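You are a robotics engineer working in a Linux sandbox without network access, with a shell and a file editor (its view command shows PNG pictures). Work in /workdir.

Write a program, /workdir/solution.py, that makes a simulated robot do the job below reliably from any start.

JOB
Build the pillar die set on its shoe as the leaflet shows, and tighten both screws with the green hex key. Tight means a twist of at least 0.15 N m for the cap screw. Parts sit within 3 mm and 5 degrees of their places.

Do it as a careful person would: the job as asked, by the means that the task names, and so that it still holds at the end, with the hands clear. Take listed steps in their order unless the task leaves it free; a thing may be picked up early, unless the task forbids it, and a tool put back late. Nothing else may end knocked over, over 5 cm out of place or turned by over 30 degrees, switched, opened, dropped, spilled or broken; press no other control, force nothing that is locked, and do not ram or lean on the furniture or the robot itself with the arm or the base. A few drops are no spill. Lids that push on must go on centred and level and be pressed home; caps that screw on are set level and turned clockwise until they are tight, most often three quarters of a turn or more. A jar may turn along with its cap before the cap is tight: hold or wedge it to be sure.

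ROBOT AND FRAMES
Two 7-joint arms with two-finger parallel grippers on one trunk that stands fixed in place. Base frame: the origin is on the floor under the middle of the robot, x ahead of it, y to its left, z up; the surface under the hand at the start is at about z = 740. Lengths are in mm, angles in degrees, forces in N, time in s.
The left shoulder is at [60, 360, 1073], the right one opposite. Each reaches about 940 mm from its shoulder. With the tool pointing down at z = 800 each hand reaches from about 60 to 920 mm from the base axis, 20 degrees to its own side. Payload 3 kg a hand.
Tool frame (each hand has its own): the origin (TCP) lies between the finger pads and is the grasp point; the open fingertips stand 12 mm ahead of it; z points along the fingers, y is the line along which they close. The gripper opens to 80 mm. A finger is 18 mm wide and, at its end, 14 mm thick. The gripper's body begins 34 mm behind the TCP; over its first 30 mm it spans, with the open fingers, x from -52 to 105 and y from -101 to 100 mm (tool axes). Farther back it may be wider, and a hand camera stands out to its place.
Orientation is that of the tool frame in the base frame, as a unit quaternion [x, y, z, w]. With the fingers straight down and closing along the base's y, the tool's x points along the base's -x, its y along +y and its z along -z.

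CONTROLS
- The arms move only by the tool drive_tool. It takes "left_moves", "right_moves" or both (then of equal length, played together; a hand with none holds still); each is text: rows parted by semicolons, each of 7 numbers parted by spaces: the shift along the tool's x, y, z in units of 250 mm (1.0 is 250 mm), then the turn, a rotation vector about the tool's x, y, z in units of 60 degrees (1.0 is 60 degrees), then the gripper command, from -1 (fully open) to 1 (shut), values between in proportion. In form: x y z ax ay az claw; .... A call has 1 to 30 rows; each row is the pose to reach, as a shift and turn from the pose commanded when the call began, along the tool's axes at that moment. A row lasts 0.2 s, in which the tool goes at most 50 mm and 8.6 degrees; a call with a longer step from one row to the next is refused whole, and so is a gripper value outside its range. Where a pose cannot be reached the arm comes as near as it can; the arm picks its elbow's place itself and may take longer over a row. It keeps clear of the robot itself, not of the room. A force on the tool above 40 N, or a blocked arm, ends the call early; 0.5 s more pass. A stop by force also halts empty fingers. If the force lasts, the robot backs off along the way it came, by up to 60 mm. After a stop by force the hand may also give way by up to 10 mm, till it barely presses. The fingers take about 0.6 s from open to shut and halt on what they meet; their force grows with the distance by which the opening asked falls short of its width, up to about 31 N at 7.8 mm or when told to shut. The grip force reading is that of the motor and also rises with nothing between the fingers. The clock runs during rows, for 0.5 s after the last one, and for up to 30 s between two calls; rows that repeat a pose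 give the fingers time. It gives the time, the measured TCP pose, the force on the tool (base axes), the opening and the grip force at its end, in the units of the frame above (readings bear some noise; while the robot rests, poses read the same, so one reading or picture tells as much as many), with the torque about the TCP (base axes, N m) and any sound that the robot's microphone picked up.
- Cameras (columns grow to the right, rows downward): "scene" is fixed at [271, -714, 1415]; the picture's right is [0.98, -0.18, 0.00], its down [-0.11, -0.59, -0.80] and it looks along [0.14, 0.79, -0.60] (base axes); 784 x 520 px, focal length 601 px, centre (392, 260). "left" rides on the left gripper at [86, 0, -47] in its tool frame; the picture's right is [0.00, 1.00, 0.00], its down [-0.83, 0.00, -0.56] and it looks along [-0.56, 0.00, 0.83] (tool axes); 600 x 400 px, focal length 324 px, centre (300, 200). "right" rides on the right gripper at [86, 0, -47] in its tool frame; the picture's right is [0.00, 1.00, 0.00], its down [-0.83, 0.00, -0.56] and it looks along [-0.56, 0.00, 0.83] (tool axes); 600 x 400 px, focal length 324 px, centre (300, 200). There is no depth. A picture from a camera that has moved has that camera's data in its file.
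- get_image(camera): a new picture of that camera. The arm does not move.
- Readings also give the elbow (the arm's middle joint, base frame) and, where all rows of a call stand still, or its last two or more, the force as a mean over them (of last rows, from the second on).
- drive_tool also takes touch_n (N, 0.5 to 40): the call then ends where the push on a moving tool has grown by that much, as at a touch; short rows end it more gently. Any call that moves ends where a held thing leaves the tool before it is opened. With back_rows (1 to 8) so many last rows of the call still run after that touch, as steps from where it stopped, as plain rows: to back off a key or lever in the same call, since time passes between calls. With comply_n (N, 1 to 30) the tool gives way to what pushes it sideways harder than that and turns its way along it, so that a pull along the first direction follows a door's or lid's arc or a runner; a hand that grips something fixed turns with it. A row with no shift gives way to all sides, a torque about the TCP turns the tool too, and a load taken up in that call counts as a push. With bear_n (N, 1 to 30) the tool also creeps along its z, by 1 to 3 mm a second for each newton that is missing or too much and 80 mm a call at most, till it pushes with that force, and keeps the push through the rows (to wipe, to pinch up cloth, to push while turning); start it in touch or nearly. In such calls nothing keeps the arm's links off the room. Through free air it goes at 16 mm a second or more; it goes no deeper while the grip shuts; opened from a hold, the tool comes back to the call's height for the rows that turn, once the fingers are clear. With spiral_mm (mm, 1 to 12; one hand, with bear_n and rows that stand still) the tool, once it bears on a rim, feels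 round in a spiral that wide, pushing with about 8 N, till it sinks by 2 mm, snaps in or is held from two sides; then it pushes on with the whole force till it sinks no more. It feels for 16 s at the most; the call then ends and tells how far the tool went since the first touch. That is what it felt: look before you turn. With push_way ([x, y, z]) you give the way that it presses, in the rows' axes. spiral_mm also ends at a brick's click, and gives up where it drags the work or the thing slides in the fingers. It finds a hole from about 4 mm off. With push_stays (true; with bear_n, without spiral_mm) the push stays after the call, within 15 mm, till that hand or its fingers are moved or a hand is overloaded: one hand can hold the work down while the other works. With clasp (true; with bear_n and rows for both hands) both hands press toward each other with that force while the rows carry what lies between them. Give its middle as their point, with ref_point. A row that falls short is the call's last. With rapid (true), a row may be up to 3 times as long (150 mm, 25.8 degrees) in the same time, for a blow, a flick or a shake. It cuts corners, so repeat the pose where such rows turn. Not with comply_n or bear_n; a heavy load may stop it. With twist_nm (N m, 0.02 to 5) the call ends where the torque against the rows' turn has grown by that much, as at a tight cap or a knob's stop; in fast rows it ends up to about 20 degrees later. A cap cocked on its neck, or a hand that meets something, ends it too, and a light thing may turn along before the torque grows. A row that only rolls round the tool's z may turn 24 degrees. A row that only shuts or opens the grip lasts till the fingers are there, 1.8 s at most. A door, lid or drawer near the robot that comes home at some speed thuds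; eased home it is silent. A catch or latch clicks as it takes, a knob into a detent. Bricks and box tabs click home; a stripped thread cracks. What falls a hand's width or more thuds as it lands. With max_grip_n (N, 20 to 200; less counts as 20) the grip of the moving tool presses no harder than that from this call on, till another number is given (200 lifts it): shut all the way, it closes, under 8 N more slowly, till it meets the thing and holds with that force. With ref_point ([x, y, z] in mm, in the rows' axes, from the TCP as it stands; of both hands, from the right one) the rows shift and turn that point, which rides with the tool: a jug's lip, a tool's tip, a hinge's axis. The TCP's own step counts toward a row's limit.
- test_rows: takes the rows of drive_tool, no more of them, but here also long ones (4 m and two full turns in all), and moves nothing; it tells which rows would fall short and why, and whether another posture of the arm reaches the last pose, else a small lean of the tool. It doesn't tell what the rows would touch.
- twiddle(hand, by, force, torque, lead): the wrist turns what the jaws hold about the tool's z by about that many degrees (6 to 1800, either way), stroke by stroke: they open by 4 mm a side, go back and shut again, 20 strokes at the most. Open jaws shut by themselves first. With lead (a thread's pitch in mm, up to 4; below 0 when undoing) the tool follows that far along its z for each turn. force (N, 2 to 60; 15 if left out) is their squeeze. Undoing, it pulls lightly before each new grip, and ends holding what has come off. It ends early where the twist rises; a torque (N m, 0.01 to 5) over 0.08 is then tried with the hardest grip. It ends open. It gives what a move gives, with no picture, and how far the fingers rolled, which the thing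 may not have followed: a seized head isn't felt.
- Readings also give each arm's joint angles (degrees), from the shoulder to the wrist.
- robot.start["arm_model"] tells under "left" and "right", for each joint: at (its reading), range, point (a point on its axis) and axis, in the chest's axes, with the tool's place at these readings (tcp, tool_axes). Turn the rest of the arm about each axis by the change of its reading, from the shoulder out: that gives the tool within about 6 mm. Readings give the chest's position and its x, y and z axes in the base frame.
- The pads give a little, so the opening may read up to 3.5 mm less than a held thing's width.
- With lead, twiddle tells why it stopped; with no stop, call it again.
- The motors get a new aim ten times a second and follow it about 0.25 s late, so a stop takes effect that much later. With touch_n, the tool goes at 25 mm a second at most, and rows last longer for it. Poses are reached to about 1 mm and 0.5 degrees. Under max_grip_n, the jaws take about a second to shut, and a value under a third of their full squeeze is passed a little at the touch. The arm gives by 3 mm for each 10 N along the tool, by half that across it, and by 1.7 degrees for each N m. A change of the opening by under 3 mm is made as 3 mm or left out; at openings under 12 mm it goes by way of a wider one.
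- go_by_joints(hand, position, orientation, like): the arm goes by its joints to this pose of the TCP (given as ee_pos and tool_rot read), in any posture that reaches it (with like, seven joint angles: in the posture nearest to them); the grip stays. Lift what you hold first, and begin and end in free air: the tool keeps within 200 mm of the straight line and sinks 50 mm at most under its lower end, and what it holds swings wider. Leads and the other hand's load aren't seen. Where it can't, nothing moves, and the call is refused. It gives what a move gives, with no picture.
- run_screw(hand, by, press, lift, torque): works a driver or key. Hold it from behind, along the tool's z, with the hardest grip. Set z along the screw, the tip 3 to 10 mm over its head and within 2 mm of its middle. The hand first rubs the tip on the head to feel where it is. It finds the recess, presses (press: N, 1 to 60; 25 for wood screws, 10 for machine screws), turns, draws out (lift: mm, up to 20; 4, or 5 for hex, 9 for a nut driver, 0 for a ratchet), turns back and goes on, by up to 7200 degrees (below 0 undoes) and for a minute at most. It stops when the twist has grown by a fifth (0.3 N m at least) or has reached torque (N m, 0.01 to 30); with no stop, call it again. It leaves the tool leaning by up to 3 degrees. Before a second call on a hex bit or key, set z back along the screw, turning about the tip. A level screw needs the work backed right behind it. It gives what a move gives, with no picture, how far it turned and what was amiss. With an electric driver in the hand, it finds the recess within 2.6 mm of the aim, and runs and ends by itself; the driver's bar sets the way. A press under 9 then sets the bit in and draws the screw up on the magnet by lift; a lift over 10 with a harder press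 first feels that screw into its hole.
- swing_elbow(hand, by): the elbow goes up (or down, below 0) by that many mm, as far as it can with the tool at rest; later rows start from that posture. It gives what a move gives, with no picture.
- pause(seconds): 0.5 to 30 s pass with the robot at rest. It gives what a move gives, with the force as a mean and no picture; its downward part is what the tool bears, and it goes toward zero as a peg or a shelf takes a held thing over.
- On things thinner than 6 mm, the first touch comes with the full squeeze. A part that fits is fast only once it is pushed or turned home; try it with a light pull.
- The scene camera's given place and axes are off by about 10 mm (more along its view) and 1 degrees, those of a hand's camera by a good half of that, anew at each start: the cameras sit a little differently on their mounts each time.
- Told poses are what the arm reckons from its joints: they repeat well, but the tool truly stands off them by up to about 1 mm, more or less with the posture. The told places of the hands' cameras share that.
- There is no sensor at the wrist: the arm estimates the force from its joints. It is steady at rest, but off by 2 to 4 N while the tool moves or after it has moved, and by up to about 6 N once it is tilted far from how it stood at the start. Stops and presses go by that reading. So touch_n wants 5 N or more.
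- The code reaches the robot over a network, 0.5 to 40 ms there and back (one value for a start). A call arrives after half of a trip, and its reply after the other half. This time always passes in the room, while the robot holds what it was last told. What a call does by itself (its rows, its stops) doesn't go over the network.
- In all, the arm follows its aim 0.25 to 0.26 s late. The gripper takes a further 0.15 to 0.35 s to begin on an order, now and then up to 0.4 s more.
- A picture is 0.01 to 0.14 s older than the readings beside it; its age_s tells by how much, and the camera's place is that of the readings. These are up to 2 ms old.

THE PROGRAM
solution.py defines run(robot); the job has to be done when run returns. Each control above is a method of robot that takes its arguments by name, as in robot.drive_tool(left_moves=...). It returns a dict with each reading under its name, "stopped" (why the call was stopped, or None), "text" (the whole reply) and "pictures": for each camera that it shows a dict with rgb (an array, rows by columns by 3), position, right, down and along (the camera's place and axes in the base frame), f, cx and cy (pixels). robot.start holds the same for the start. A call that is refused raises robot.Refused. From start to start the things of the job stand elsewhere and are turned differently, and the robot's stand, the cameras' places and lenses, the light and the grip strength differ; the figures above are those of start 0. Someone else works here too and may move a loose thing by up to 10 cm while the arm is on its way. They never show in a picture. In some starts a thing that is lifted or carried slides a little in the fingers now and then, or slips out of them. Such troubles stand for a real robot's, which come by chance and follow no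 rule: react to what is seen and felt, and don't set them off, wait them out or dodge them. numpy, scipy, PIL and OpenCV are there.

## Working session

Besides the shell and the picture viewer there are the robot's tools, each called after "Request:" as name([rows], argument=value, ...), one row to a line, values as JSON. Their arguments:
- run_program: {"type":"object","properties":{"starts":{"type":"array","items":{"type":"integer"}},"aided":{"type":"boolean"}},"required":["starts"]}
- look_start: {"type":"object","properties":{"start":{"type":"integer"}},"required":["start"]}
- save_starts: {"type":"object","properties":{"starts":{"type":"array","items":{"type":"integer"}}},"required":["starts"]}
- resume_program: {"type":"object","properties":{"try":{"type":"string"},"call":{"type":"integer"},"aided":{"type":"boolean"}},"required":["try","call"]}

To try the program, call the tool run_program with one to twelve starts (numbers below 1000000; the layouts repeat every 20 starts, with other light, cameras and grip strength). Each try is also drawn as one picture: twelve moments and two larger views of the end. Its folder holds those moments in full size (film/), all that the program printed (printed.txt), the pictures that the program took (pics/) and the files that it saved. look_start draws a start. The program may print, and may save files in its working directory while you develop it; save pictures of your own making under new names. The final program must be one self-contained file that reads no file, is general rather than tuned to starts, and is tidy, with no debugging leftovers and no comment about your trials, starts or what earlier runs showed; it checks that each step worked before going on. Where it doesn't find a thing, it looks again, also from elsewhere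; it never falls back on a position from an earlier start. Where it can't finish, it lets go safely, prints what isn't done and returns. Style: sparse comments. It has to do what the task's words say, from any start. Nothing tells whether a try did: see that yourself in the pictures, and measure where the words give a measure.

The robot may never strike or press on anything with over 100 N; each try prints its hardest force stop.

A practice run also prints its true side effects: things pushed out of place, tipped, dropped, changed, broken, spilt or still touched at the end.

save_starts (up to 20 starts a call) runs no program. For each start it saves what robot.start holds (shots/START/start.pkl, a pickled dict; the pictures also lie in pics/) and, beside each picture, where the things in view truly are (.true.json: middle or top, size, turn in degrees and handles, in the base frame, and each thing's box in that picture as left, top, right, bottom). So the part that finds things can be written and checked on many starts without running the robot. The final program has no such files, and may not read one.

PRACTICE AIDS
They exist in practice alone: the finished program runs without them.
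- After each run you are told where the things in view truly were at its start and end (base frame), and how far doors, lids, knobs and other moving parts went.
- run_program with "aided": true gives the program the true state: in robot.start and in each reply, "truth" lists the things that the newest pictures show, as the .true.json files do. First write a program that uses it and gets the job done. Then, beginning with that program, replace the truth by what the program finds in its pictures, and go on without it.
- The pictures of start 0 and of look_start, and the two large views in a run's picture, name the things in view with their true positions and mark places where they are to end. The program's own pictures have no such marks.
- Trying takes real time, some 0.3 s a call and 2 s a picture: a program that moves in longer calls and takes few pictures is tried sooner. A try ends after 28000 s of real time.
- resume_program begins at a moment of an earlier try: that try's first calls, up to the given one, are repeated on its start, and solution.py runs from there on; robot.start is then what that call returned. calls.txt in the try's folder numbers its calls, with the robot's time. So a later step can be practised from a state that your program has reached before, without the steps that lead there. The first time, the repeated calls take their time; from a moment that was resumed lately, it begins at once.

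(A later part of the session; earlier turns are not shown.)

```bash
cd /workdir/dev; cat src/20_view.py src/30_kin.py src/32_relief.py
```

```text
# ---------------------------------------------------------------- pictures and edge fitting

def camera_pose(picture):
    R = Rotation.from_matrix(np.array([picture['right'], picture['down'], picture['along']]).T).as_matrix()
    return pose(picture['position'], R)


class View:
    """A picture, its camera's pose, and the posed shapes that stand in its way."""

    def __init__(self, picture, camera, screens=()):
        self.rgb = np.asarray(picture['rgb'], np.float32)
        self.f, self.centre = picture['f'], np.array([picture['cx'], picture['cy']]) - 0.5
        self.size = np.array(self.rgb.shape[1::-1])
        self.camera, self.screens, self.maps = camera, list(screens), {}
        smooth = cv2.GaussianBlur(self.rgb, (0, 0), 0.6)
        level = cv2.GaussianBlur(self.rgb.mean(2), (0, 0), 5)[..., None] + 25
        self.slopes = [cv2.Sobel(smooth, cv2.CV_32F, *d) / (8 * level) for d in ((1, 0), (0, 1))]

    @property
    def eye(self):
        return self.camera[:3, 3]

    def relocate(self):
        """Follows a new calibration of the arm that took the picture."""
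        change = inv(self.arm.bench) @ self.told @ self.arm.lens @ inv(self.camera)
        self.camera, self.screens = change @ self.camera, [(shape, change @ T) for shape, T in self.screens]

    def project(self, points):
        q = (points - self.eye) @ self.camera[:3, :3]
        depth = np.maximum(q[..., 2], 1e-3)
        return q[..., :2] / depth[..., None] * self.f + self.centre, depth

    def rays(self, uv):
        d = (np.asarray(uv, float) - self.centre) / self.f
        return np.concatenate([d, np.ones(d.shape[:-1] + (1,))], -1) @ self.camera[:3, :3].T

    def on_level(self, uv, z):
        rays = self.rays(uv)
        return self.eye + rays * ((z - self.eye[2]) / np.minimum(rays[..., 2:], -1e-3))

    def shows(self, points, others=(), margin=3):
        uv, depth = self.project(points)
        seen = (depth > 20) & ((uv > margin) & (uv < self.size - 1 - margin)).all(-1)
        middle = points.mean(0) if len(points) else self.eye
        spread = np.linalg.norm(points - middle, axis=1).max() if len(points) else 0
        sight = middle - self.eye
        for shape, T, grow in [(*s, 2.0) for s in self.screens] + [(*o, -0.4) for o in others]:
            along = np.clip((T[:3, 3] - self.eye) @ sight / max(sight @ sight, 1e-9), 0, 1)
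            if np.linalg.norm(self.eye + along * sight - T[:3, 3]) < shape.radius + spread + 3:
                back = inv(T)
                seen &= ~shape.hides(apply(back, self.eye), apply(back, points), grow)
        return seen

    def sample(self, image, uv):
        uv = np.asarray(uv, np.float32)
        flat = np.resize(uv, (uv.size // 2048 + 1, 1024, 2)) if uv.size else np.zeros((1, 1, 2), np.float32)
        values = cv2.remap(image, flat, None, cv2.INTER_LINEAR, borderMode=cv2.BORDER_REPLICATE)
        return values.reshape(-1, *image.shape[2:])[:uv.size // 2].reshape(uv.shape[:-1] + image.shape[2:])

    def strength(self, uv, normal):
        """How strong an edge with that normal is at uv (points by offsets by 2)."""
        gx, gy = (self.sample(g, uv) for g in self.slopes)
        nx, ny = normal[:, :1, None], normal[:, 1:, None]
        across, along = gx * nx + gy * ny, gy * nx - gx * ny
        return np.maximum(np.sqrt(dot(across, across)) - 0.5 * np.sqrt(dot(along, along)), 0)

    def trace(self, shape, T, others=()):
        """A posed shape's visible edges: points, pixels, pixel normals, pixels per mm along them, kinds."""
        P, tangent, outward, kind = shape.outline(apply(inv(T), self.eye))
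        P = apply(T, P)
        seen = self.shows(P, others)
        P, tangent, outward, kind = P[seen], tangent[seen] @ T[:3, :3].T, outward[seen] @ T[:3, :3].T, kind[seen]
        uv, depth = self.project(P)
        R = self.camera[:3, :3]
        J = (self.f * R.T[:2] - (uv - self.centre)[..., None] * R.T[2]) / depth[:, None, None]
        normal = unit(np.einsum('nij,nj->ni', J, tangent)[:, ::-1] * [1, -1])
        lever = np.einsum('ni,nij->nj', normal, J)
        sign = np.where(dot(lever, outward) < 0, -1, 1)[:, None]
        return P, uv, normal * sign, lever * sign, kind

    def match(self, shape, T, reach, others=()):
        """For each visible edge point its twist Jacobian, pixels to the picture's edge and weight; the most that these could sum to."""
        P, uv, normal, lever, kind = self.trace(shape, T, others)
        if len(P) < 4:
            return np.zeros((0, 6)), np.zeros(0), np.zeros(0), 0
        steps = np.arange(-np.ceil(reach) - 1, np.ceil(reach) + 2)
        s = self.strength(uv[:, None] + steps[:, None] * normal[:, None], normal)
        left, mid, right = s[:, :-2], s[:, 1:-1], s[:, 2:]
        worth = np.where((mid >= left) & (mid > right), mid / (mid + 0.1), 0) * np.exp(-(steps[1:-1] / reach) ** 2)
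        best, each = worth.argmax(1), np.arange(len(P))
        left, mid, right = left[each, best], mid[each, best], right[each, best]
        miss = steps[1:-1][best] + 0.5 * (right - left) / np.maximum(2 * mid - left - right, 1e-9)
        full = np.where(kind == 1, 0.4, 1)
        weight = np.where(worth[each, best] > 0, np.clip((mid - 0.012) / 0.06, 0, 1), 0) * full
        return np.c_[lever, cross(P - T[:3, 3], lever)], np.where(weight > 0, miss, 0), weight, full.sum()


def stiffness(mm, degrees, axes=np.eye(4)):
    R = block_diag(axes[:3, :3], axes[:3, :3])
    return R * np.r_[np.broadcast_to(mm, 3), np.radians(np.broadcast_to(degrees, 3))] ** -2.0 @ R.T


def fit(shape, T, views, prior, others=(), reaches=(5, 4, 3, 2, 2, 2), home=None):
    """Moves T onto the views' edges, held to home by the prior. Gives the pose and what the views tell of it."""
    home = T if home is None else home
    for reach in reaches:
        matches = [v.match(shape, T, reach, others) for v in views]
        step = np.zeros(6)
        for _ in range(3):
            H, g = np.zeros((6, 6)), np.zeros(6)
            for J, miss, weight, _ in matches:
                w = weight / (1 + ((miss - J @ step) / (0.3 * reach)) ** 2)
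                H, g = H + J.T @ (J * w[:, None]), g + J.T @ (w * miss)
            step = np.linalg.solve(H + prior, g - prior @ twist_between(home, T))
        T = nudged(T, step)
    return T, H


def adjust(views, free, fixed, others=(), reaches=(5, 4, 3, 2, 2, 2)):
    """Fits the free bodies (shape, pose, prior) and the views' cameras together, held by the fixed bodies."""
    homes = [T for _, T, _ in free] + [v.camera for v in views]
    prior = block_diag(*[K for _, _, K in free], *[stiffness(0.8, 0.2)] * len(views))
    poses = list(homes)
    for reach in reaches:
        bodies, rows = [(shape, T) for (shape, _, _), T in zip(free, poses)] + fixed, []
        for (k, view), (i, (shape, T)) in itertools.product(enumerate(views, len(free)), enumerate(bodies)):
            J, miss, weight, _ = view.match(shape, T, reach, [*bodies[:i], *bodies[i + 1:], *others])
            whole = np.zeros((len(J), len(homes), 6))
            whole[:, k] = -np.c_[J[:, :3], J[:, 3:] + cross(T[:3, 3] - view.eye, J[:, :3])]
            if i < len(free):
                whole[:, i] = J
            rows.append((whole.reshape(len(J), len(prior)), miss, weight))
        J, miss, weight = (np.concatenate(column) for column in zip(*rows))
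        pull, step = prior @ np.ravel([twist_between(a, b) for a, b in zip(homes, poses)]), np.zeros(len(prior))
        for _ in range(3):
            w = weight / (1 + ((miss - J @ step) / (0.3 * reach)) ** 2)
            step = np.linalg.solve(J.T @ (J * w[:, None]) + prior, J.T @ (w * miss) - pull)
        poses = [nudged(T, twist) for T, twist in zip(poses, step.reshape(-1, 6))]
        for view, T in zip(views, poses[len(free):]):
            view.camera = T
    note('   adjust cams', [(v.index, twist_between(a, v.camera) * [1, 1, 1, 57.3, 57.3, 57.3]) for v, a in zip(views, homes[len(free):])])  # dev
    return poses[:len(free)]


def slide(shape, T, view, reach, others=()):
    """T shifted across the view, by up to reach pixels, to where its edges fit best."""
    P, uv, normal, _, _ = view.trace(shape, T, others)
    if len(P) < 4:
        return T
    some = slice(None, None, 1 + len(P) // 250)
    grid = np.linspace(-reach, reach, 2 * int(reach / 1.5) + 1)
    shifts = np.stack(np.meshgrid(grid, grid), -1).reshape(-1, 2)
    s = view.strength(uv[some, None] + shifts, normal[some])
    du, dv = shifts[(s / (s + 0.06)).mean(0).argmax()]
    return shifted(T, view.camera[:3, :3] @ [du, dv, 0] * view.project(P.mean(0))[1] / view.f)


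def support(shape, T, views, others=()):
    """The share of a posed shape's edges that the views show."""
    matches = [v.match(shape, T, 2, others) for v in views]
    return sum(weight @ np.exp(-miss ** 2) for _, miss, weight, _ in matches) / (sum(m[3] for m in matches) + 10)

# ---------------------------------------------------------------- kinematics

def spin(axis, q):
    K = np.cross(np.eye(3), axis)
    q = np.asarray(q)[..., None, None]
    return np.eye(3) + np.sin(q) * K + (1 - np.cos(q)) * (K @ K)


def times(R, v):
    return np.einsum('...ij,...j->...i', R, v)


def one_axis(axis, p, q):
    return np.arctan2(dot(cross(p, q), axis), dot(p, q) - dot(p, axis) * dot(q, axis))


def two_axes(a, b, p, q, branch):
    """Angles about a and b, b first, that take p to q; nan where there are none."""
    c = a @ b
    u, v = (c * dot(p, b) - dot(q, a)) / (c * c - 1), (c * dot(q, a) - dot(p, b)) / (c * c - 1)
    square = (dot(p, p) - u * u - v * v - 2 * u * v * c) / (1 - c * c)
    w = branch * np.sqrt(np.where(square >= 0, square, np.nan))
    middle = u[..., None] * a + v[..., None] * b + w[..., None] * np.cross(a, b)
    return one_axis(a, middle, q), one_axis(b, p, middle)


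class Linkage:
    """One arm's joints in the base frame, with balls that cover its links."""

    def __init__(self, model, chest):
        self.rest = np.array(model['at'])
        self.low, self.high = np.array(model['range']).T
        self.points = apply(chest, model['point'])
        self.axes = unit(model['axis']) @ chest[:3, :3].T
        self.tool = chest @ pose(model['tcp'], Rotation.from_matrix(np.array(model['tool_axes']).T).as_matrix())
        shoulder, elbow, wrist = self.points[[0, 3, 4]]
        balls = [(2, shoulder + t * (self.points[2] - shoulder), 75) for t in (0, 0.4, 0.8)] + [(3, elbow, 95)]
        balls += [(4, wrist + t * self.axes[4] * np.sign((elbow - wrist) @ self.axes[4]), 68) for t in (100, 190, 280)]
        balls += [(5, wrist + t * self.axes[5], r) for t, r in ((-70, 60), (0, 62), (70, 60))]
        balls += [(6, apply(self.tool, [0, 0, -z]), r) for z, r in ((135, 52), (200, 55), (255, 52))]
        balls += [(7, apply(self.tool, p), r) for p, r in (((0, -70, -70), 48), ((0, 70, -70), 48), ((0, 0, -60), 56),
                                                           ((92, 0, -66), 26), ((0, -48, -8), 26), ((0, 48, -8), 26))]
        self.ball_link, self.ball_at, self.ball_radius = (np.array(c) for c in zip(*balls))

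    def frames(self, q):
        q = np.radians(np.asarray(q, float) - self.rest)
        R, t = np.broadcast_to(np.eye(3), q.shape[:-1] + (3, 3)), np.zeros(q.shape[:-1] + (3,))
        out = [(R, t)]
        for i in range(7):
            S = spin(self.axes[i], q[..., i])
            R, t = R @ S, t + times(R, self.points[i] - S @ self.points[i])
            out.append((R, t))
        return out

    def tool_poses(self, q):
        R, t = self.frames(q)[7]
        T = np.tile(np.eye(4), t.shape[:-1] + (1, 1))
        T[..., :3, :3], T[..., :3, 3] = R, t
        return T @ self.tool

    def balls(self, q):
        frames = self.frames(q)
        return np.stack([frames[k][0] @ p + frames[k][1] for k, p in zip(self.ball_link, self.ball_at)], -2)

    def postures(self, T):
        """A sample of all the joint angles that put the tool at T."""
        a, (shoulder, elbow, wrist, hand) = self.axes, self.points[[0, 3, 4, 6]]
        q7 = np.radians(np.repeat(np.arange(self.low[6] + 3, self.high[6] - 2, 2.5), 4) - self.rest[6])
        flip_wrist, flip_shoulder = np.resize([1, 1, -1, -1], len(q7)), np.resize([1, -1], len(q7))
        whole, back = T @ inv(self.tool), spin(a[6], -q7)
        R, t = whole[:3, :3] @ back, apply(whole, hand - back @ hand)
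        u, v = wrist - elbow, shoulder - elbow
        u, v = u - (u @ a[3]) * a[3], v - (v @ a[3]) * a[3]
        reach = R @ wrist + t - shoulder
        cosine = (u @ u + v @ v - dot(reach, reach)) / (2 * np.linalg.norm(u) * np.linalg.norm(v))
        folded = one_axis(a[3], u, v)
        q4 = folded - np.sign(folded) * np.arccos(np.where(np.abs(cosine) <= 1, cosine, np.nan))
        q5, q6 = two_axes(a[4], a[5], times(R.transpose(0, 2, 1), shoulder - t) - wrist,
                          spin(a[3], -q4) @ (shoulder - elbow) + elbow - wrist, flip_wrist)
        upper = R @ (spin(a[3], q4) @ spin(a[4], q5) @ spin(a[5], q6)).transpose(0, 2, 1)
        q1, q2 = two_axes(a[0], a[1], np.tile(a[2], (len(q7), 1)), upper @ a[2], flip_shoulder)
        q3 = one_axis(a[2], a[1], (spin(a[1], -q2) @ spin(a[0], -q1) @ upper) @ a[1])
        q = (np.degrees(np.c_[q1, q2, q3, q4, q5, q6, q7]) + self.rest - self.low) % 360 + self.low
        return q[(q <= self.high).all(1)]

    def follow(self, q, T):
        """The joint angles at which the arm, coming from q, puts the tool at T; None where it can't."""
        for _ in range(30):
            frames = self.frames(q)
            tool = pose(*frames[7][::-1]) @ self.tool
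            miss = twist_between(tool, T) * np.repeat([1, 300], 3)
            if np.linalg.norm(miss) < 1:
                return q
            R, t = (np.array(column) for column in zip(*frames[:7]))
            axes = times(R, self.axes)
            J = np.c_[cross(axes, tool[:3, 3] - times(R, self.points) - t), 300 * axes].T
            step = np.degrees(J.T @ np.linalg.solve(J @ J.T + 100 * np.eye(6), miss))
            q = np.clip(q + step * min(1, 12 / np.abs(step).max()), self.low + 3, self.high - 3)

    def strain(self, q):
        """Grows as joints near their ends, the arm straightens or the elbow leaves its place."""
        room = np.minimum(q - self.low, self.high - q)
        room[..., 3] = np.minimum(room[..., 3] * 2.5, q[..., 3] - 35)
        ends = (np.maximum(30 - room, 0) ** 2).sum(-1) / 300 + 100 * (room.min(-1) < 6)
        return ends + (q[..., 2] / 60) ** 2 + (q[..., 0] / 100) ** 2 + (q[..., 4] / 130) ** 2

# ---------------------------------------------------------------- what stands in the way

FINGER_SKIN, HAND_SKIN = skin(FINGER, 4.5), skin(HAND, 11)
HAND_SKIN = HAND_SKIN[HAND_SKIN[:, 2] > -200]


class Relief:
    """The height of everything on the table, on a grid of millimetres."""
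    ORIGIN, SIZE = np.array([-450, -750]), (1100, 1500)

    def __init__(self, things):
        self.height = np.full(self.SIZE, TABLE, np.float32)
        self.grown = {}
        for shape, T in things:
            back = inv(T)
            for s in shape.solids:
                corners = apply(T, s.corners())[:, :2] - self.ORIGIN
                (i0, j0), (i1, j1) = np.clip([corners.min(0) - 1, corners.max(0) + 3], 0, self.SIZE).astype(int)
                i, j = np.mgrid[i0:i1, j0:j1]
                enter, leave = s.span(apply(back, np.stack([i + self.ORIGIN[0], j + self.ORIGIN[1], 0 * i + 900], -1)), -back[:3, 2])
                window = self.height[i0:i1, j0:j1]
                np.maximum(window, np.where(enter < leave, 900 - enter, TABLE), out=window)

    def at(self, points, margin=0):
        """The greatest height within margin of each point; the least for a margin below 0."""
        cell = 1 if margin < 10 else 5
        if margin not in self.grown:
            coarse = cv2.dilate(self.height, np.ones((cell, cell), np.uint8))[::cell, ::cell]
            self.grown[margin] = (cv2.dilate if margin > 0 else cv2.erode)(coarse, disc(abs(margin) / cell))
        grown = self.grown[margin]
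        index = np.clip(((points[..., :2] - self.ORIGIN) / cell + 0.5).astype(int), 0, np.array(grown.shape) - 1)
        return grown[index[..., 0], index[..., 1]]

    def headroom(self, points, margin):
        return (points[..., 2] - self.at(points, margin)).min(-1, initial=np.inf)


def disc(radius):
    r = np.arange(-int(radius), int(radius) + 1)
    return (np.hypot(r[:, None], r) <= radius + 0.01).astype(np.uint8)
```

```bash
cd /workdir/dev; cat src/34_find.py src/35_arm.py; cat lg.sh st.py plan1.py
```

```text
# ---------------------------------------------------------------- finding parts

BOARD_COLOUR = np.array([96, 115, 136])


def ramp(x, a, b):
    return np.clip((x - a) / (b - a), 0, 1)


def likeness(view, colour):
    """For each pixel, how much it looks like that colour; the board's colour sets the white balance."""
    if colour not in view.maps:
        r, g, b = np.log(cv2.GaussianBlur(view.rgb, (0, 0), 0.8) * view.arm.gain + 10).astype(np.float32).transpose(2, 0, 1)
        rg, gb, light = r - g, g - b, (r + g + b) / 3
        red, tint = ramp(rg - gb, 0.3, 0.55), np.hypot(rg, gb + 0.02)
        dark = np.maximum(ramp(light, 4.1, 3.7) * ramp(tint, 0.3, 0.18), ramp(light, 3.5, 3.2) * ramp(tint, 0.6, 0.4))
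        view.maps[colour] = {
            'red': lambda: red,
            'bronze': lambda: ramp(rg + gb + 0.3 * ramp(light, 4.4, 3.6), 0.55, 0.85) * ramp(rg - 0.2 * gb, 0.05, 0.15) * (1 - red),
            'yellow': lambda: ramp(gb - rg, 0.25, 0.45) * ramp(rg, -0.2, -0.08),
            'gold': lambda: ramp(gb - rg, 0.15, 0.35) * ramp(rg, -0.2, -0.08),
            'blue': lambda: ramp(-rg - gb, 0.55, 0.8),
            'green': lambda: ramp(-rg, 0.3, 0.5) * ramp(gb, 0.1, 0.3),
            'black': lambda: np.maximum(dark, ramp(tint, 0.16, 0.08) * ramp(light, 5.1, 4.6)),
            'steel': lambda: np.maximum(ramp(light, 4.3, 3.9) * ramp(tint + 0.3 * gb, 0.45, 0.3), ramp(np.hypot(0.6 * rg - 0.02, gb), 0.17, 0.1)),
            'white': lambda: ramp(tint, 0.2, 0.12) * ramp(light, 4.5, 4.8),
        }[colour]()
    return view.maps[colour]


def balance(arm, views):
    x, y = np.mgrid[-120:60:6, -280:281:6].reshape(2, -1)
    points = np.c_[x, y, 0 * x][np.abs(y) > 105]
    pixels = [v.sample(v.rgb, v.project(points)[0])[v.shows(points)] for v in views]
    arm.gain = BOARD_COLOUR / np.median(np.vstack(pixels), 0)


def open_pixels(view, things):
    """1 where the view isn't taken up by the fingers or the given things."""
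    mask = np.zeros(view.rgb.shape[:2], np.uint8)
    mask[2:-2, 2:-2] = 1
    for shape, T in view.screens + things:
        for s in shape.solids:
            uv, depth = view.project(apply(T, s.corners()))
            if depth.min() > 15:
                cv2.fillConvexPoly(mask, cv2.convexHull(uv.round().astype(np.int32)), 0)
    return cv2.erode(mask, disc(1.5)).astype(np.float32)


class Search:
    """Looks for parts in some views, given the things that are known to be there."""

    def __init__(self, views, things, relief):
        self.views, self.things, self.relief = views, things, relief
        self.open = {view: open_pixels(view, things) for view in views}

    def mean(self, colour, points, views):
        """The summed likeness at the points over the views, and the number of views that count for each."""
        total, count = 0, 0
        for view in views:
            uv, depth = view.project(points)
            weight = view.sample(self.open[view], uv) * (depth > 20) * np.minimum(300 / depth, 1.5)
            total, count = total + weight * view.sample(likeness(view, colour), uv), count + weight
        return total, count

    def seeds(self, kind, middle, reach):
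        cell = 3
        x, y = np.mgrid[-reach[0]:reach[0] + 1:cell, -reach[1]:reach[1] + 1:cell]
        points = np.stack([x + middle[0], y + middle[1], 0.0 * x], -1)
        half = np.sort(np.ptp(kind.shape.corners, axis=0)) / 2
        points[..., 2] = self.relief.at(points) + min(half[0], 9)
        total, count = self.mean(kind.colour, points, self.views)
        share = (total / (count + 0.4)).astype(np.float32) ** 2
        size = max(np.sqrt(half[1] * half[2]) * 0.55, 4) / cell
        score = cv2.GaussianBlur(share, (0, 0), size) - 0.8 * cv2.GaussianBlur(share, (0, 0), 2.5 * size)
        peaks = np.argwhere((score == cv2.dilate(score, disc(size + 2))) & (score > 0.03))
        return [points[i, j] for i, j in sorted(peaks, key=lambda ij: -score[tuple(ij)])]

    def best_views(self, point, n=5):
        ball = point + 8 * np.vstack([np.eye(3), -np.eye(3)[:2]])
        seen = [(view.shows(ball, self.things, 10).mean() / view.project(point)[1], i) for i, view in enumerate(self.views)]
        return [self.views[i] for share, i in sorted(seen, reverse=True)[:n] if share > 0]

    def coloured(self, kind, flesh, views):
        """The likeness and the weight of the views, summed over each set of a part's inner points."""
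        sums = [self.mean(colour, flesh[..., kind.flesh_colours == colour, :], views) for colour in set(kind.flesh_colours)]
        return sum(total.sum(-1) for total, _ in sums), sum(count.sum(-1) for _, count in sums)

    def lay(self, kind, turns, spots, views):
        """Lowers the part, in each of the turns, onto each of its spots; gives the best pose of each turn and its score."""
        hull = (kind.skin[::max(len(kind.skin) // 70, 1)] @ turns.transpose(0, 2, 1))[:, None] + spots[:, :, None]
        places = spots + Z * (self.relief.at(hull, -2) - hull[..., 2]).max(-1, keepdims=True)
        total, count = self.coloured(kind, (kind.flesh @ turns.transpose(0, 2, 1))[:, None] + places[:, :, None], views)
        doubt = 0.15 * count.max() + 1
        score = (total + 0.4 * doubt) / (count + doubt)
        return places[np.arange(len(turns)), score.argmax(1)], score.max(1)

    def guesses(self, kind, seed, views):
        """Ways in which the part may rest at the seed, flat or leaning on a step; those that fit its colours best."""
        ring = (kind.shape.radius + 10) * np.array([turn(Z, a)[:3, 0] for a in range(0, 360, 15)])
        downhill = -np.minimum(self.relief.at(seed + ring), self.relief.at(seed) + 16) @ unit(ring)
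        leans = [np.eye(4)] + [turn(np.cross(Z, downhill), a) for a in (14, 28, 42) if np.linalg.norm(downhill) > 8]
        turns = []
        for rest in kind.rests:
            upright = abs(rest[2, 2]) > 0.999
            yaws = [0] if kind.round and upright else range(0, 180 if upright else 360, 10 if kind.shape.radius > 35 else 15)
            turns += [(lean @ turn(Z, yaw) @ rest)[:3, :3] for yaw in yaws for lean in leans]
        turns = np.array(turns)
        grid = np.array([(i, j, 0) for i in range(-2, 3) for j in range(-2, 3) if i * i + j * j < 6])
        places, spread = np.tile(seed, (len(turns), 1)), max(kind.shape.radius / 4.5, 4.5)
        for kept in (150, 100, 60):
            places, score = self.lay(kind, turns, places[:, None] + spread * grid, views[:4])
            order = np.argsort(-score)[:kept]
            turns, places, score, spread = turns[order], places[order], score[order], spread / 2.5
        found = []
        for R, place in zip(turns[score > max(0.3, score[0] - 0.22)], places):
            if len(found) < 14 and all(np.dot(misfit(kind, pose(place, R), other), (2, 1)) > 22 for other in found):
                found.append(pose(place, R))
        return found

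    def near(self, T):
        return [(BOARD, np.eye(4))] + [(shape, place) for shape, place in self.things
                                       if np.linalg.norm(place[:3, 3] - T[:3, 3]) < shape.radius + 160]

    def merit(self, kind, T, views):
        total, count = self.coloured(kind, apply(T, kind.flesh), views)
        afloat = max(self.relief.headroom(apply(T, kind.skin), 2), -self.relief.headroom(apply(T, kind.skin), -3))
        return support(kind.shape, T, views, self.near(T)) * ramp(total / (count + 8), 0.1, 0.6) * ramp(afloat, 16, 3)

    def refine(self, kind, T, views, reaches=(6, 5, 4, 3)):
        T = kind.tidy(fit(kind.shape, T, views, stiffness(5, 12), self.near(T), reaches)[0])
        return self.merit(kind, T, views), T

    def polish(self, kind, T, views):
        """Fits again from slightly different poses, and lays the part flat where it seems to lie so."""
        best = self.refine(kind, T, views, (3, 3, 2, 2))
        for _ in range(4):
            T = best[1]
            along = T[:3, 2 if kind.round else 1]
            starts = [T, shifted(T, 3 * along), shifted(T, -3 * along), self.levelled(kind, T, 25)]
            again = max((self.refine(kind, start, views, (4, 3, 3, 2, 2)) for start in starts), key=first)
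            best, gain = max(best, again, key=first), again[0] - best[0]
            if gain < 0.02:
                break
        T = self.levelled(kind, best[1], 7)
        T = fit(kind.shape, T, views, stiffness([3, 3, 0.05], [0.05, 0.05, 8]), self.near(T), (3, 2, 2))[0]
        return max(best, (self.merit(kind, T, views) * 1.1, kind.tidy(T)), key=first)

    def levelled(self, kind, T, within):
        downs = [S[:3, :3] @ -rest[2, :3] for rest in kind.rests for S in kind.symmetries()]
        down = max((T[:3, :3] @ down for down in downs), key=lambda down: -down[2])
        if angle(down, -Z) > within:
            return T
        T = pose(T[:3, 3], swing(down, -Z)[:3, :3] @ T[:3, :3])
        return shifted(T, -Z * self.relief.headroom(apply(T, kind.skin), -3))

    def seated(self, kind, seat, mm=1.0, degrees=1.0):
        """How well the views show the part at a seat that holds it, and its pose there."""
        views = self.best_views(apply(seat, 0.7 * kind.top * Z))
        T = fit(kind.shape, seat, views, stiffness(mm, degrees), self.near(seat), (3, 3, 2, 2))[0]
        return support(kind.shape, T, views, self.near(T)), T

    def absent(self, kind, T):
        views = [v for v in self.views if v.project(T[:3, 3])[1] < 380 and v.shows(apply(T, kind.flesh), self.things, 12).mean() > 0.85]
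        if not views:
            return False
        T = fit(kind.shape, T, views, stiffness(1.5, 3), self.near(T), (3, 2))[0]
        return support(kind.shape, T, views, self.near(T)) < 0.27

    def find(self, kind, middle=(0, 0), reach=(270, 420), hints=()):
        """The best pose for a part of that kind near the middle, and before it its merit, from 0 to 1."""
        best = 0, None
        for seed in [*hints, *self.seeds(kind, middle, reach)[:8]]:
            views = self.best_views(seed[:3, 3] if seed.ndim == 2 else seed)
            if views and best[0] < SURE:
                guesses = [seed] if seed.ndim == 2 else self.guesses(kind, seed, views)
                rough = sorted((self.refine(kind, T, views[:4]) for T in guesses), key=first, reverse=True)
                best = max([best] + [self.polish(kind, T, views) for merit, T in rough[:3] if merit > max(0.22, 0.75 * rough[0][0])],
                           key=first)
        return best


def first(pair):
    return pair[0]


SURE, LIKELY = 0.6, 0.47


def misfit(kind, A, B):
    """How far two placements of a part differ in mm and degrees, its symmetry aside."""
    mm = np.linalg.norm(A[:3, 3] - B[:3, 3])
    if kind.round:
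        degrees = angle(A[:3, 2], B[:3, 2])
        return mm, min(degrees, 180 - degrees) if kind.reversible else degrees
    return mm, min(gap(A @ S, B)[1] for S in kind.symmetries())
# ---------------------------------------------------------------- one arm

class Arm:
    """Moves one arm and takes its pictures. Poses are in the bench frame, as this arm reckons it."""

    def __init__(self, robot, side):
        self.robot, self.side = robot, side
        self.sign = 1 if side == 'left' else -1
        self.linkage = Linkage(robot.start['arm_model'][side], pose(robot.start['chest position']))
        self.bench = pose([0, 0, TABLE_HEIGHT - TABLE])
        self.claw, self.load, self.parked, self.bound_for, self.aim = -1.0, None, False, [], np.eye(4)
        self.read(robot.start)
        self.home = self.told
        self.told_lens = inv(self.told) @ camera_pose(robot.start['pictures'][side])
        self.lens, self.gain = self.told_lens, np.ones(3)

    def read(self, reply):
        position, rotation, joints, force, self.width = (
            reply[f'{self.side}_{key}'] for key in ('ee_pos', 'tool_rot', 'joint angles', 'force', 'width'))
        self.told = pose(position, Rotation.from_quat(rotation).as_matrix())
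        self.said, self.torque = reply['text'], reply[self.side + '_wrist_torque'][2]  # dev
        self.joints, self.force = np.array(joints), np.array(force) @ self.bench[:3, :3]
        note(self.side, 't', reply['t'], 'at', self.tool[:3, 3], 'F', self.force, 'w', self.width, 'q', self.joints.round(), reply['stopped'] or '')  # dev
        return reply

    @property
    def tool(self):
        return inv(self.bench) @ self.told

    def balls(self, joints=None):
        return apply(inv(self.bench), self.linkage.balls(self.joints if joints is None else joints))

    def postures(self, T):
        return self.linkage.postures(self.bench @ T)

    def follow(self, joints, T):
        return self.linkage.follow(joints, self.bench @ T)

    def gripper(self):
        return [(HAND, self.tool)] + [(FINGER, self.tool @ F) for F in finger_poses(self.width + 5.5 * bool(self.load))]

    def rows(self, rows, **options):
        text = ';'.join(' '.join(f'{v:.5f}' for v in row) for row in rows)
        return self.read(self.robot.drive_tool(**{self.side + '_moves': text}, **options))

    def steadied(self):
        """The tool's pose, with the scatter of its last arrival halved."""
        mm, degrees = gap(self.tool, self.aim)
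        return nudged(self.tool, twist_between(self.tool, self.aim) / 2) if mm < 1.2 and degrees < 0.7 else self.tool

    def move(self, goal, step=40.0, **options):
        """Goes straight to the goal in rows of step mm; gives the reason where it was stopped."""
        while True:
            here, self.aim = self.steadied(), goal
            d = twist_between(np.eye(4), inv(here) @ goal)
            d[3:] = np.degrees(d[3:])
            n = int(np.ceil(max(np.linalg.norm(d[:3]) / step, np.linalg.norm(d[3:]) / 8, 1)))
            shares = np.arange(1, min(n, 29) + 1) / n
            rows = [[*d[:3] * s / 250, *d[3:] * s / 60, self.claw] for s in [*shares, shares[-1]]]
            stopped = self.rows(rows, **options)['stopped']
            if stopped or n < 30 or gap(self.tool, goal)[0] > np.linalg.norm(d[:3]) - step:
                return stopped

    def shift(self, d, step=40.0, **options):
        return self.move(shifted(self.tool, d), step, **options)

    def roll(self, degrees, step, pivot, **options):
        """Rolls the tool about its z through the pivot, in rows of step degrees if 30 of them suffice."""
        n = int(np.clip(np.ceil(abs(degrees) / step), 1, 30))
        rows = [[0, 0, 0, 0, 0, degrees * k / n / 60, self.claw] for k in range(1, n + 1)]
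        return self.rows(rows, ref_point=pivot.tolist(), **options)['stopped']

    def feel_for_hole(self, force, radius):
        self.rows([[0] * 6 + [self.claw]] * 2, bear_n=force, spiral_mm=radius, push_way=(-self.tool[2, :3]).tolist())

    def go(self, goal, joints):
        T = self.bench @ goal
        return self.read(self.robot.go_by_joints(
            hand=self.side, position=T[:3, 3].tolist(), like=np.asarray(joints).tolist(),
            orientation=Rotation.from_matrix(T[:3, :3]).as_quat().tolist()))['stopped']

    def jaws(self, width, **options):
        self.claw = float(np.clip(1 - width / 40, -1, 1))
        self.rows([[0] * 6 + [self.claw]], **options)

    def rest(self, seconds=0.5):
        self.read(self.robot.pause(seconds=seconds))

    def view(self, screens=()):
        self.rest()
        picture = self.robot.get_image(camera=self.side)['pictures'][self.side]
        self.told = pose(self.told[:3, 3], (camera_pose(picture) @ inv(self.told_lens))[:3, :3])
        view = View(picture, self.tool @ self.lens, self.gripper()[1:] + list(screens))
        view.arm, view.told = self, self.told
        keep(view, picture)  # dev
        return view

    def aimed(self, target, distance, yaw, pitch):
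        """The tool pose that puts the target in the middle of the picture."""
        R = turn(Z, yaw) @ turn(Y, pitch) @ DOWN
        return shifted(R, target - apply(R @ self.lens, distance * Z))
#!/bin/bash
# lg.sh run [pattern]
grep -vE ' (left|right) t |picture|travel|adjust cams|racked|calibrated| board | leaflet ' /workdir/runs/$1/log.txt | sed -E 's/array//g; s/ +/ /g; s/\[ /[/g; s/ \]/]/g' | grep -E "${2:-.}" | cut -c1-${3:-230}
from lib import *
class FR:
    class Refused(Exception): pass
    def __init__(s,start): s.start=start
def load_state(run,call):
    st=pickle.load(open(f'../runs/{run}/state_{call:04d}.pkl','rb'))
    return restored(FR(st['start']),st)
from fake import *
if __name__=='__main__':
  for r in sys.argv[1:]:
    sc,vs=offline_scene('009_start'+r);print('==',r)
    for st in leaflet_steps():
      c=[p for p in sc.parts if p.kind is st.kind and not p.fitted]
      for k in range(3):
        t0=time.time();res=plan_step(sc,st,c)
        if res is None: print(st,'NONE',[p.pose[:3,3].round() for p in c]);p=c[0];break
        p,pl,final=res
        if k or not final or pl.cost>float(os.environ.get('TH',0)): print('%-10s'%st.kind.name[:10],p.pose[:3,3].round().astype(int),'%3.0f'%angle(p.pose[:3,2],Z),'fit' if final else 'SET',show(pl),'%.0fs'%(time.time()-t0))
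        if final: break
        p.pose=p.kind.tidy(Search([],[],sc.relief(p)).levelled(p.kind,pl.place.part,60));sc.update()
      p.pose=way_in(sc,st,st.seat);p.fitted=True;sc.update()
```

```bash
cd /workdir/dev; ls ../runs; ./lg.sh 016_start0 'S down|S felt|SCREW|TROUBLE|S proof|TIGHT|SQUARE' 200 | head -70
```

```text
002_start0
003_start0
004_start0
005_start9
006_start20
006_start21
006_start23
006_start26
006_start28
006_start29
007_start0
008_start32
008_start34
009_start40
009_start41
009_start43
009_start46
009_start48
009_start50
009_start53
009_start55
009_start56
009_start59
010_start0
011_start0
012_start0
013_start0
013_start33
014_start0
015_start0
016_start0
 56.8 c646 SCREW cap screw on the left [-23.98 27.74 104.77] proud 5.2 error [-0.14 -0.08 0.36] [(([-24.05, 0.98, 85.14]), 0.2), (([-24.56, -0.01, 111.37]), -0.4)]
 66.9 c648 S down 0 tip [-24.03 26.82 118.45] depth 0.32 F [1.2 1. 1.5] M 0.04 yaw 44.8 q7 -178.0 w 15.6 ["stopped in row 7 (right hand): the force on the tool changed by as much as was asked; the com
 77.4 c651 S down 20 tip [-23.19 28.28 119.54] depth -0.77 F [0.9 0.2 1.4] M -0.01 yaw 24.5 q7 -158.5 w 15.6 ["stopped in row 5 (right hand): the force on the tool changed by as much as was asked; the
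 90.2 c654 S down 40 tip [-23.08 28.37 119.44] depth -0.67 F [0.4 0.7 1.6] M 0.03 yaw 4.5 q7 -138.4 w 15.6 ["stopped in row 6 (right hand): the force on the tool changed by as much as was asked; the c
 100.3 c661 SCREW cap screw on the left [-23.98 27.87 104.53] proud 4.98 error [-0.13 0.17 0.23] [(([-23.9 , 0.95, 85.17]), 0.1), (([-24.28, 0.31, 111.35]), -0.3)]
 110.5 c663 S down 0 tip [-23.9 27.23 118.64] depth -0.11 F [1.2 0.5 1.6] M 0.03 yaw 64.7 q7 -197.2 w 15.6 ["stopped in row 7 (right hand): the force on the tool changed by as much as was asked; the c
 124.8 c666 S down 20 tip [-23.57 27.3 118.54] depth -0.01 F [-0.1 0.1 1.4] M 0.09 yaw 44.7 q7 -177.7 w 15.6 ["stopped in row 7 (right hand): the force on the tool changed by as much as was asked; the
 142.4 c669 S down 40 tip [-23.65 27.6 114.94] depth 3.59 F [0.6 -0.5 1.1] M 0.05 yaw 24.6 q7 -158.1 w 15.6 []
 201.7 c677 SCREW cap screw on the left [-24.03 27.92 103.78] proud 4.2 error [-0.16 0.14 0.31] [(([-23.78, 1.19, 85.16]), 0.1), (([-24.28, 0.34, 111.38]), -0.3)]
 211.8 c679 S down 0 tip [-23.64 28.03 113.94] depth 3.83 F [1.5 0.4 1.4] M 0.12 yaw 65.2 q7 -198.2 w 15.6 []
 281.5 c687 SCREW cap screw on the left [-24.58 27.94 102.65] proud 3.09 error [-0. 0.37 -0.32] [(([-25.03, 1.1 , 85.16]), -0.8), (([-24.99, 0.59, 111.36]), -0.5)]
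 294.4 c693 SCREW cap screw on the right [-25.42 -25.99 105.06] proud 5.48 error [0.05 -0.2 0.26] [(([-25.25, 0.8 , 85.15]), -0.8), (([-25.19, 0.57, 111.38]), -0.7)]
 306.8 c695 S down 0 tip [-25.61 -26.78 118.31] depth 0.75 F [0.7 -0.1 1.] M 0.07 yaw 44.9 q7 -183.8 w 15.6 ["stopped in row 6 (right hand): the force on the tool changed by as much as was asked; the 
 322.3 c698 S down 20 tip [-24.85 -25.22 119.21] depth -0.15 F [1.4 0.8 0.3] M 0.12 yaw 24.8 q7 -164.8 w 15.6 ["stopped in row 6 (right hand): the force on the tool changed by as much as was asked; th
 336.5 c701 S down 40 tip [-25.57 -26.45 118.51] depth 0.55 F [-0.1 0.8 1.8] M 0.1 yaw 5.2 q7 -144.5 w 15.6 ["stopped in row 7 (right hand): the force on the tool changed by as much as was asked; the 
 349.9 c708 SCREW cap screw on the right [-25.38 -26.08 105.06] proud 5.49 error [-0.38 0.05 -0.26] [(([-25.43, 0.73, 85.14]), -0.8), (([-25.29, 0.3 , 111.37]), -0.5)]
 365.1 c710 S down 0 tip [-24.71 -26.42 119.82] depth -0.76 F [1. 0. 0.9] M 0.09 yaw 5.2 q7 -144.9 w 15.6 ["stopped in row 7 (right hand): the force on the tool changed by as much as was asked; the co
 383.2 c713 S down 20 tip [-24.41 -25.86 120.02] depth -0.96 F [0.9 0.4 1.4] M 0.07 yaw -14.9 q7 -124.9 w 15.6 ["stopped in row 6 (right hand): the force on the tool changed by as much as was asked; t
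 399.3 c716 S down 40 tip [-25.64 -26.41 116.02] depth 3.04 F [1. -0.5 0.6] M 0.07 yaw -35.0 q7 -104.6 w 15.6 []
 459.2 c724 SCREW cap screw on the right [-25.61 -25.96 103.96] proud 4.34 error [-0.28 -0.19 0.31] [(([-25.17, 0.82, 85.13]), -0.9), (([-25.36, 0.84, 111.42]), -0.6)]
 474.2 c726 S down 0 tip [-24.98 -26.36 114.26] depth 3.7 F [1.2 1.2 1.1] M 0.2 yaw 59.5 q7 -198.5 w 15.6 []
 555.6 c734 SCREW cap screw on the right [-25.62 -26.13 102.87] proud 3.2 error [0.03 0.05 -0.02] [(([-25.1 , 0.78, 85.1]), -0.9), (([-25.25, 0.86, 111.47]), -0.9)]
 565.5 c736 S down 0 tip [-25.3 -26.42 113.07] depth 3.8 F [1.4 0.5 -0.1] M 0.12 yaw 59.9 q7 -199.6 w 15.6 []
 626.1 c744 SCREW cap screw on the right [-25.51 -26.21 101.74] proud 2.02 error [-0.25 0.15 0.31] [(([-25.05, 0.77, 85.09]), -0.9), (([-25.19, 0.93, 111.52]), -0.9)]
 641.0 c746 S down 0 tip [-25.32 -26.75 111.98] depth 3.76 F [1.3 0.6 1.1] M 0.14 yaw 59.3 q7 -198.1 w 15.6 []
 709.7 c754 SCREW cap screw on the right [-25.47 -26.24 100.67] proud 0.91 error [-0.19 -0.15 0.25] [(([-25.01, 0.82, 85.06]), -0.8), (([-25.13, 0.99, 111.57]), -0.9)]
 724.3 c756 S down 0 tip [-25.37 -26.51 110.99] depth 3.68 F [-0.1 -0.4 1.9] M 0.17 yaw 59.7 q7 -198.4 w 15.6 []
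 856.3 c765 SCREW cap screw on the right [-25.57 -26.34 99.64] proud -0.08 error [-0.36 -0.07 0.04] [(([-25.14, 0.77, 85.06]), -0.7), (([-25.09, 0.96, 111.53]), -0.9)]
 871.2 c767 S down 0 tip [-25.08 -26.33 109.99] depth 3.65 F [0.2 0.7 3.7] M 0.09 yaw 29.5 q7 -168.6 w 15.6 []
 925.9 c770 S proof tip [-25.23 -26.12 110.] depth 3.34 F [1.4 -0.3 0.8] M 0.05 yaw -62.4 q7 -78.1 w 15.6 ['stopped in row 7 (right hand): the torque grew by the amount asked; the commanded pose is no
 951.7 c778 SCREW cap screw on the right [-25.95 -26.11 99.43] proud -0.28 error [-0.33 -0.38 -0.09] [(([-25.01, 0.84, 85.09]), -2.2), (([-24.91, 0.71, 111.51]), -2.1)]
 967.7 c784 SCREW cap screw on the left [-24.03 27.9 102.7] proud 3.01 error [-0.17 -0.12 0.28] [(([-24.9 , 1.26, 85.1]), -2.1), (([-24.99, 0.73, 111.49]), -2.4)]
 979.2 c786 S down 0 tip [-23.41 27.85 116.66] depth 0.03 F [0.3 -0.2 0.6] M 0.17 yaw 45.1 q7 -178.4 w 15.6 ["stopped in row 6 (right hand): the force on the tool changed by as much as was asked; the 
 996.0 c789 S down 20 tip [-23.91 28.56 117.15] depth -0.46 F [0.7 0.9 1.1] M 0.04 yaw 25.0 q7 -158.9 w 15.6 ["stopped in row 7 (right hand): the force on the tool changed by as much as was asked; the
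1014.0 c792 S down 40 tip [-23.7 27.99 112.76] depth 3.93 F [-0.3 0. 2.] M 0.13 yaw 5.2 q7 -139.2 w 15.6 []
1077.4 c800 SCREW cap screw on the left [-24.04 28.1 101.84] proud 2.16 error [-0.06 0.21 0.23] [(([-24.75, 1.54, 85.1]), -2.2), (([-24.83, 1.12, 111.49]), -2.3)]
1089.3 c802 S down 0 tip [-23.43 27.91 111.81] depth 4.03 F [1.6 0.2 1.5] M 0.24 yaw 64.7 q7 -197.8 w 15.6 []
1153.4 c810 SCREW cap screw on the left [-24.12 28.19 100.79] proud 1.15 error [-0.32 0.05 -0.05] [(([-24.93, 1.46, 85.15]), -2.1), (([-24.95, 1.19, 111.44]), -2.3)]
1163.4 c812 S down 0 tip [-23.72 27.77 111.15] depth 3.63 F [1.1 1.4 1.4] M 0.26 yaw 6.0 q7 -140.7 w 15.6 []
1233.4 c821 SCREW cap screw on the left [-24.01 28.26 99.99] proud 0.34 error [-0.16 -0.01 0.3] [(([-24.74, 1.67, 85.16]), -2.1), (([-24.82, 1.28, 111.45]), -2.3)]
1241.5 c823 S down 0 tip [-23.11 28.29 109.94] depth 4.04 F [1.1 -0.1 0.9] M 0.19 yaw 62.6 q7 -196.3 w 15.6 []
1290.1 c826 S proof tip [-22.71 27.56 109.84] depth 3.69 F [-0.1 -1.4 0.5] M 0.16 yaw -70.4 q7 -66.0 w 15.6 ['stopped in row 6 (right hand): the torque grew by the amount asked; the commanded pose is 
1312.3 c834 SCREW cap screw on the left [-23.78 28.14 99.69] proud 0.04 error [0.12 0.14 0.37] [(([-24.8 , 1.6 , 85.14]), -2.2), (([-24.93, 1.02, 111.45]), -2.5)]
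1361.0 c852 TIGHT [True, True]
1361.0 c852 SQUARE (1.0707953177825005, 2.517614843790498) [(' plate', ([-25.18, 1.24, 85.14])), ('e bush', ([-23.76, 64.31, 86.63])), ('e bush', ([-26.8, -63.1, 87.4])), (' screw', ([-23.78, 28.14, 9
1418.3 c874 SQUARE (0.8361452947595656, 0.20252908028158248) [(' plate', ([-24.84, 0.51, 85.15])), ('e bush', ([-24.78, 64.05, 86.63])), ('e bush', ([-26.17, -63.6 , 87.4])), (' screw', ([-24.7, 27.1,
```

```bash
cd /workdir/dev; cat fake.py lib.py; ls ../start0/pics ../shots | head -40; df -h /workdir | tail -1; du -sh ../runs
```

```text
from lib import *
import lib
class FakeRobot:
    class Refused(Exception): pass
    def __init__(s,n): s.start=pickle.load(open(f'../shots/{n%20}/start.pkl','rb'))
def offline_scene(run):
    n=int(run.split('start')[1]);cell=Cell(FakeRobot(n));vs=load_views(run)
    for arm in cell.arms:
        L=[v for v in vs if v.arm.side==arm.side];arm.lens,arm.bench=L[0].arm.lens,L[0].arm.bench
        for v in L:v.arm=arm
        balance(arm,L)
    sc=Scene(cell)
    f=f'/tmp/scene_{run}.pkl'
    if os.path.exists(f):
        sc.leaflet,P=pickle.load(open(f,'rb'));sc.leaflet=[(LEAFLET,T) for T in sc.leaflet]
        for p,T in zip(sc.parts,P):p.pose=T
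    else:
        sc.leaflet=leaflet_in(Search(vs,sc.things(),None))
        for p in sc.parts: sc.spot(p,vs[1:])
        pickle.dump(([T for _,T in sc.leaflet],[p.pose for p in sc.parts]),open(f,'wb'))
    sc.update();return sc,vs
if __name__=='__main__':
    lib.VERBOSE=True
    for r in sys.argv[1:]: offline_scene('009_start'+r)
import glob,os,pickle,json,sys,time
_d=os.path.dirname(os.path.abspath(__file__))
for _f in sorted(glob.glob(_d+'/src/*.py'))+[_d+'/hooks.py']: exec(compile(open(_f).read(),_f,'exec'))
OFFLINE=True
def tool_of(r,h): return pose(r[h+'_ee_pos'],Rotation.from_quat(r[h+'_tool_rot']).as_matrix())
def draw(view,things,scale=2,crop=None,others=(),rot=True):
    im=cv2.resize(view.rgb.astype('u1'),None,fx=scale,fy=scale,interpolation=cv2.INTER_CUBIC)
    for sh,T in things:
        P,uv,n,l,k=view.trace(sh,T,others)
        for u,kk in zip(uv,k):
            cv2.circle(im,tuple(np.round(((u+0.5)*scale-0.5)*16).astype(int)),10,[(0,255,0),(255,0,255),(255,255,0)][kk],-1,cv2.LINE_AA,4)
    if crop is not None:
        c,r=crop;c=(np.array(c)*scale).astype(int);r=int(r*scale)
        im=cv2.copyMakeBorder(im,r,r,r,r,cv2.BORDER_CONSTANT);c=np.clip(c,0,np.array(im.shape[1::-1])-2*r)
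        im=im[c[1]:c[1]+2*r,c[0]:c[0]+2*r]
    return np.ascontiguousarray(im[::-1,::-1]) if rot else im
def sheet(ims,cols,out='/tmp/m.png'):
    h=max(i.shape[0] for i in ims);w=max(i.shape[1] for i in ims)
    W=np.zeros((h*((len(ims)+cols-1)//cols),w*cols,3),'u1')
    for k,i in enumerate(ims): W[k//cols*h:k//cols*h+i.shape[0],k%cols*w:k%cols*w+i.shape[1]]=i
    cv2.imwrite(out,W[...,::-1])
def label(im,t,y=14):
    cv2.putText(im,t,(3,y),0,.45,(0,0,0),3);cv2.putText(im,t,(3,y),0,.45,(255,255,255),1);return im
np.set_printoptions(precision=2,suppress=True,linewidth=200)
class FakeArm:
    pass
def load_views(run,recal=True):
    d=_d+'/../runs/'+run;out=[];cal=pickle.load(open(d+'/cal.pkl','rb')) if recal and os.path.exists(d+'/cal.pkl') else None
    arms={}
    with open(d+'/views.pkl','rb') as f:
        while True:
            try: r=pickle.load(f)
            except EOFError: break
            pic=dict(r['picture']);pic['rgb']=cv2.imdecode(pic['rgb'],1)
            lens,bench=cal[r['side']][:2] if cal else (r['lens'],r['bench'])
            tool=inv(bench)@r['told']
            scr=[(FINGER,tool@F) for F in finger_poses(r['width'])]
            ch=inv(bench)@r['bench']
            scr+=[(s,ch@T) for s,T in zip((HAND,FINGER,FINGER),(r['screens'][-3:] if len(r['screens'])>3 else []) if len(r['screens'])<7 else r['screens'][2:5])]
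            v=View(pic,tool@lens,scr);a=arms.setdefault(r['side'],FakeArm());a.side=r['side'];a.lens=lens;a.bench=bench;a.gain=r['gain']
            v.arm=a;v.told=r['told'];v.index=r['index'];v.tool=tool;out.append(v)
    return out
def truth_of(layout):
    T={}
    for f in glob.glob(_d+f'/../shots/{layout%20}/pics/*.true.json'):
        for t in json.load(open(f))['things']: T[(t['name'],tuple(t['centre']))]=t
    o=np.array(max((t for t in T.values() if t['name']=='guide pillar'),key=lambda t:t['centre'][1])['centre'])-[102,262,57]
    return [(t['name'],np.array(t['centre'])-o,t['tilt'],t['yaw']) for t in T.values()]
../shots:
0
1
10
11
12
13
14
15
16
17
18
19
2
3
4
5
6
7
8
9

../start0/pics:
000_left.json
000_left.png
000_right.json
000_right.png
000_scene.json
000_scene.png
/dev/vda        252G  2.3G   79G   3% /
786M	../runs
```

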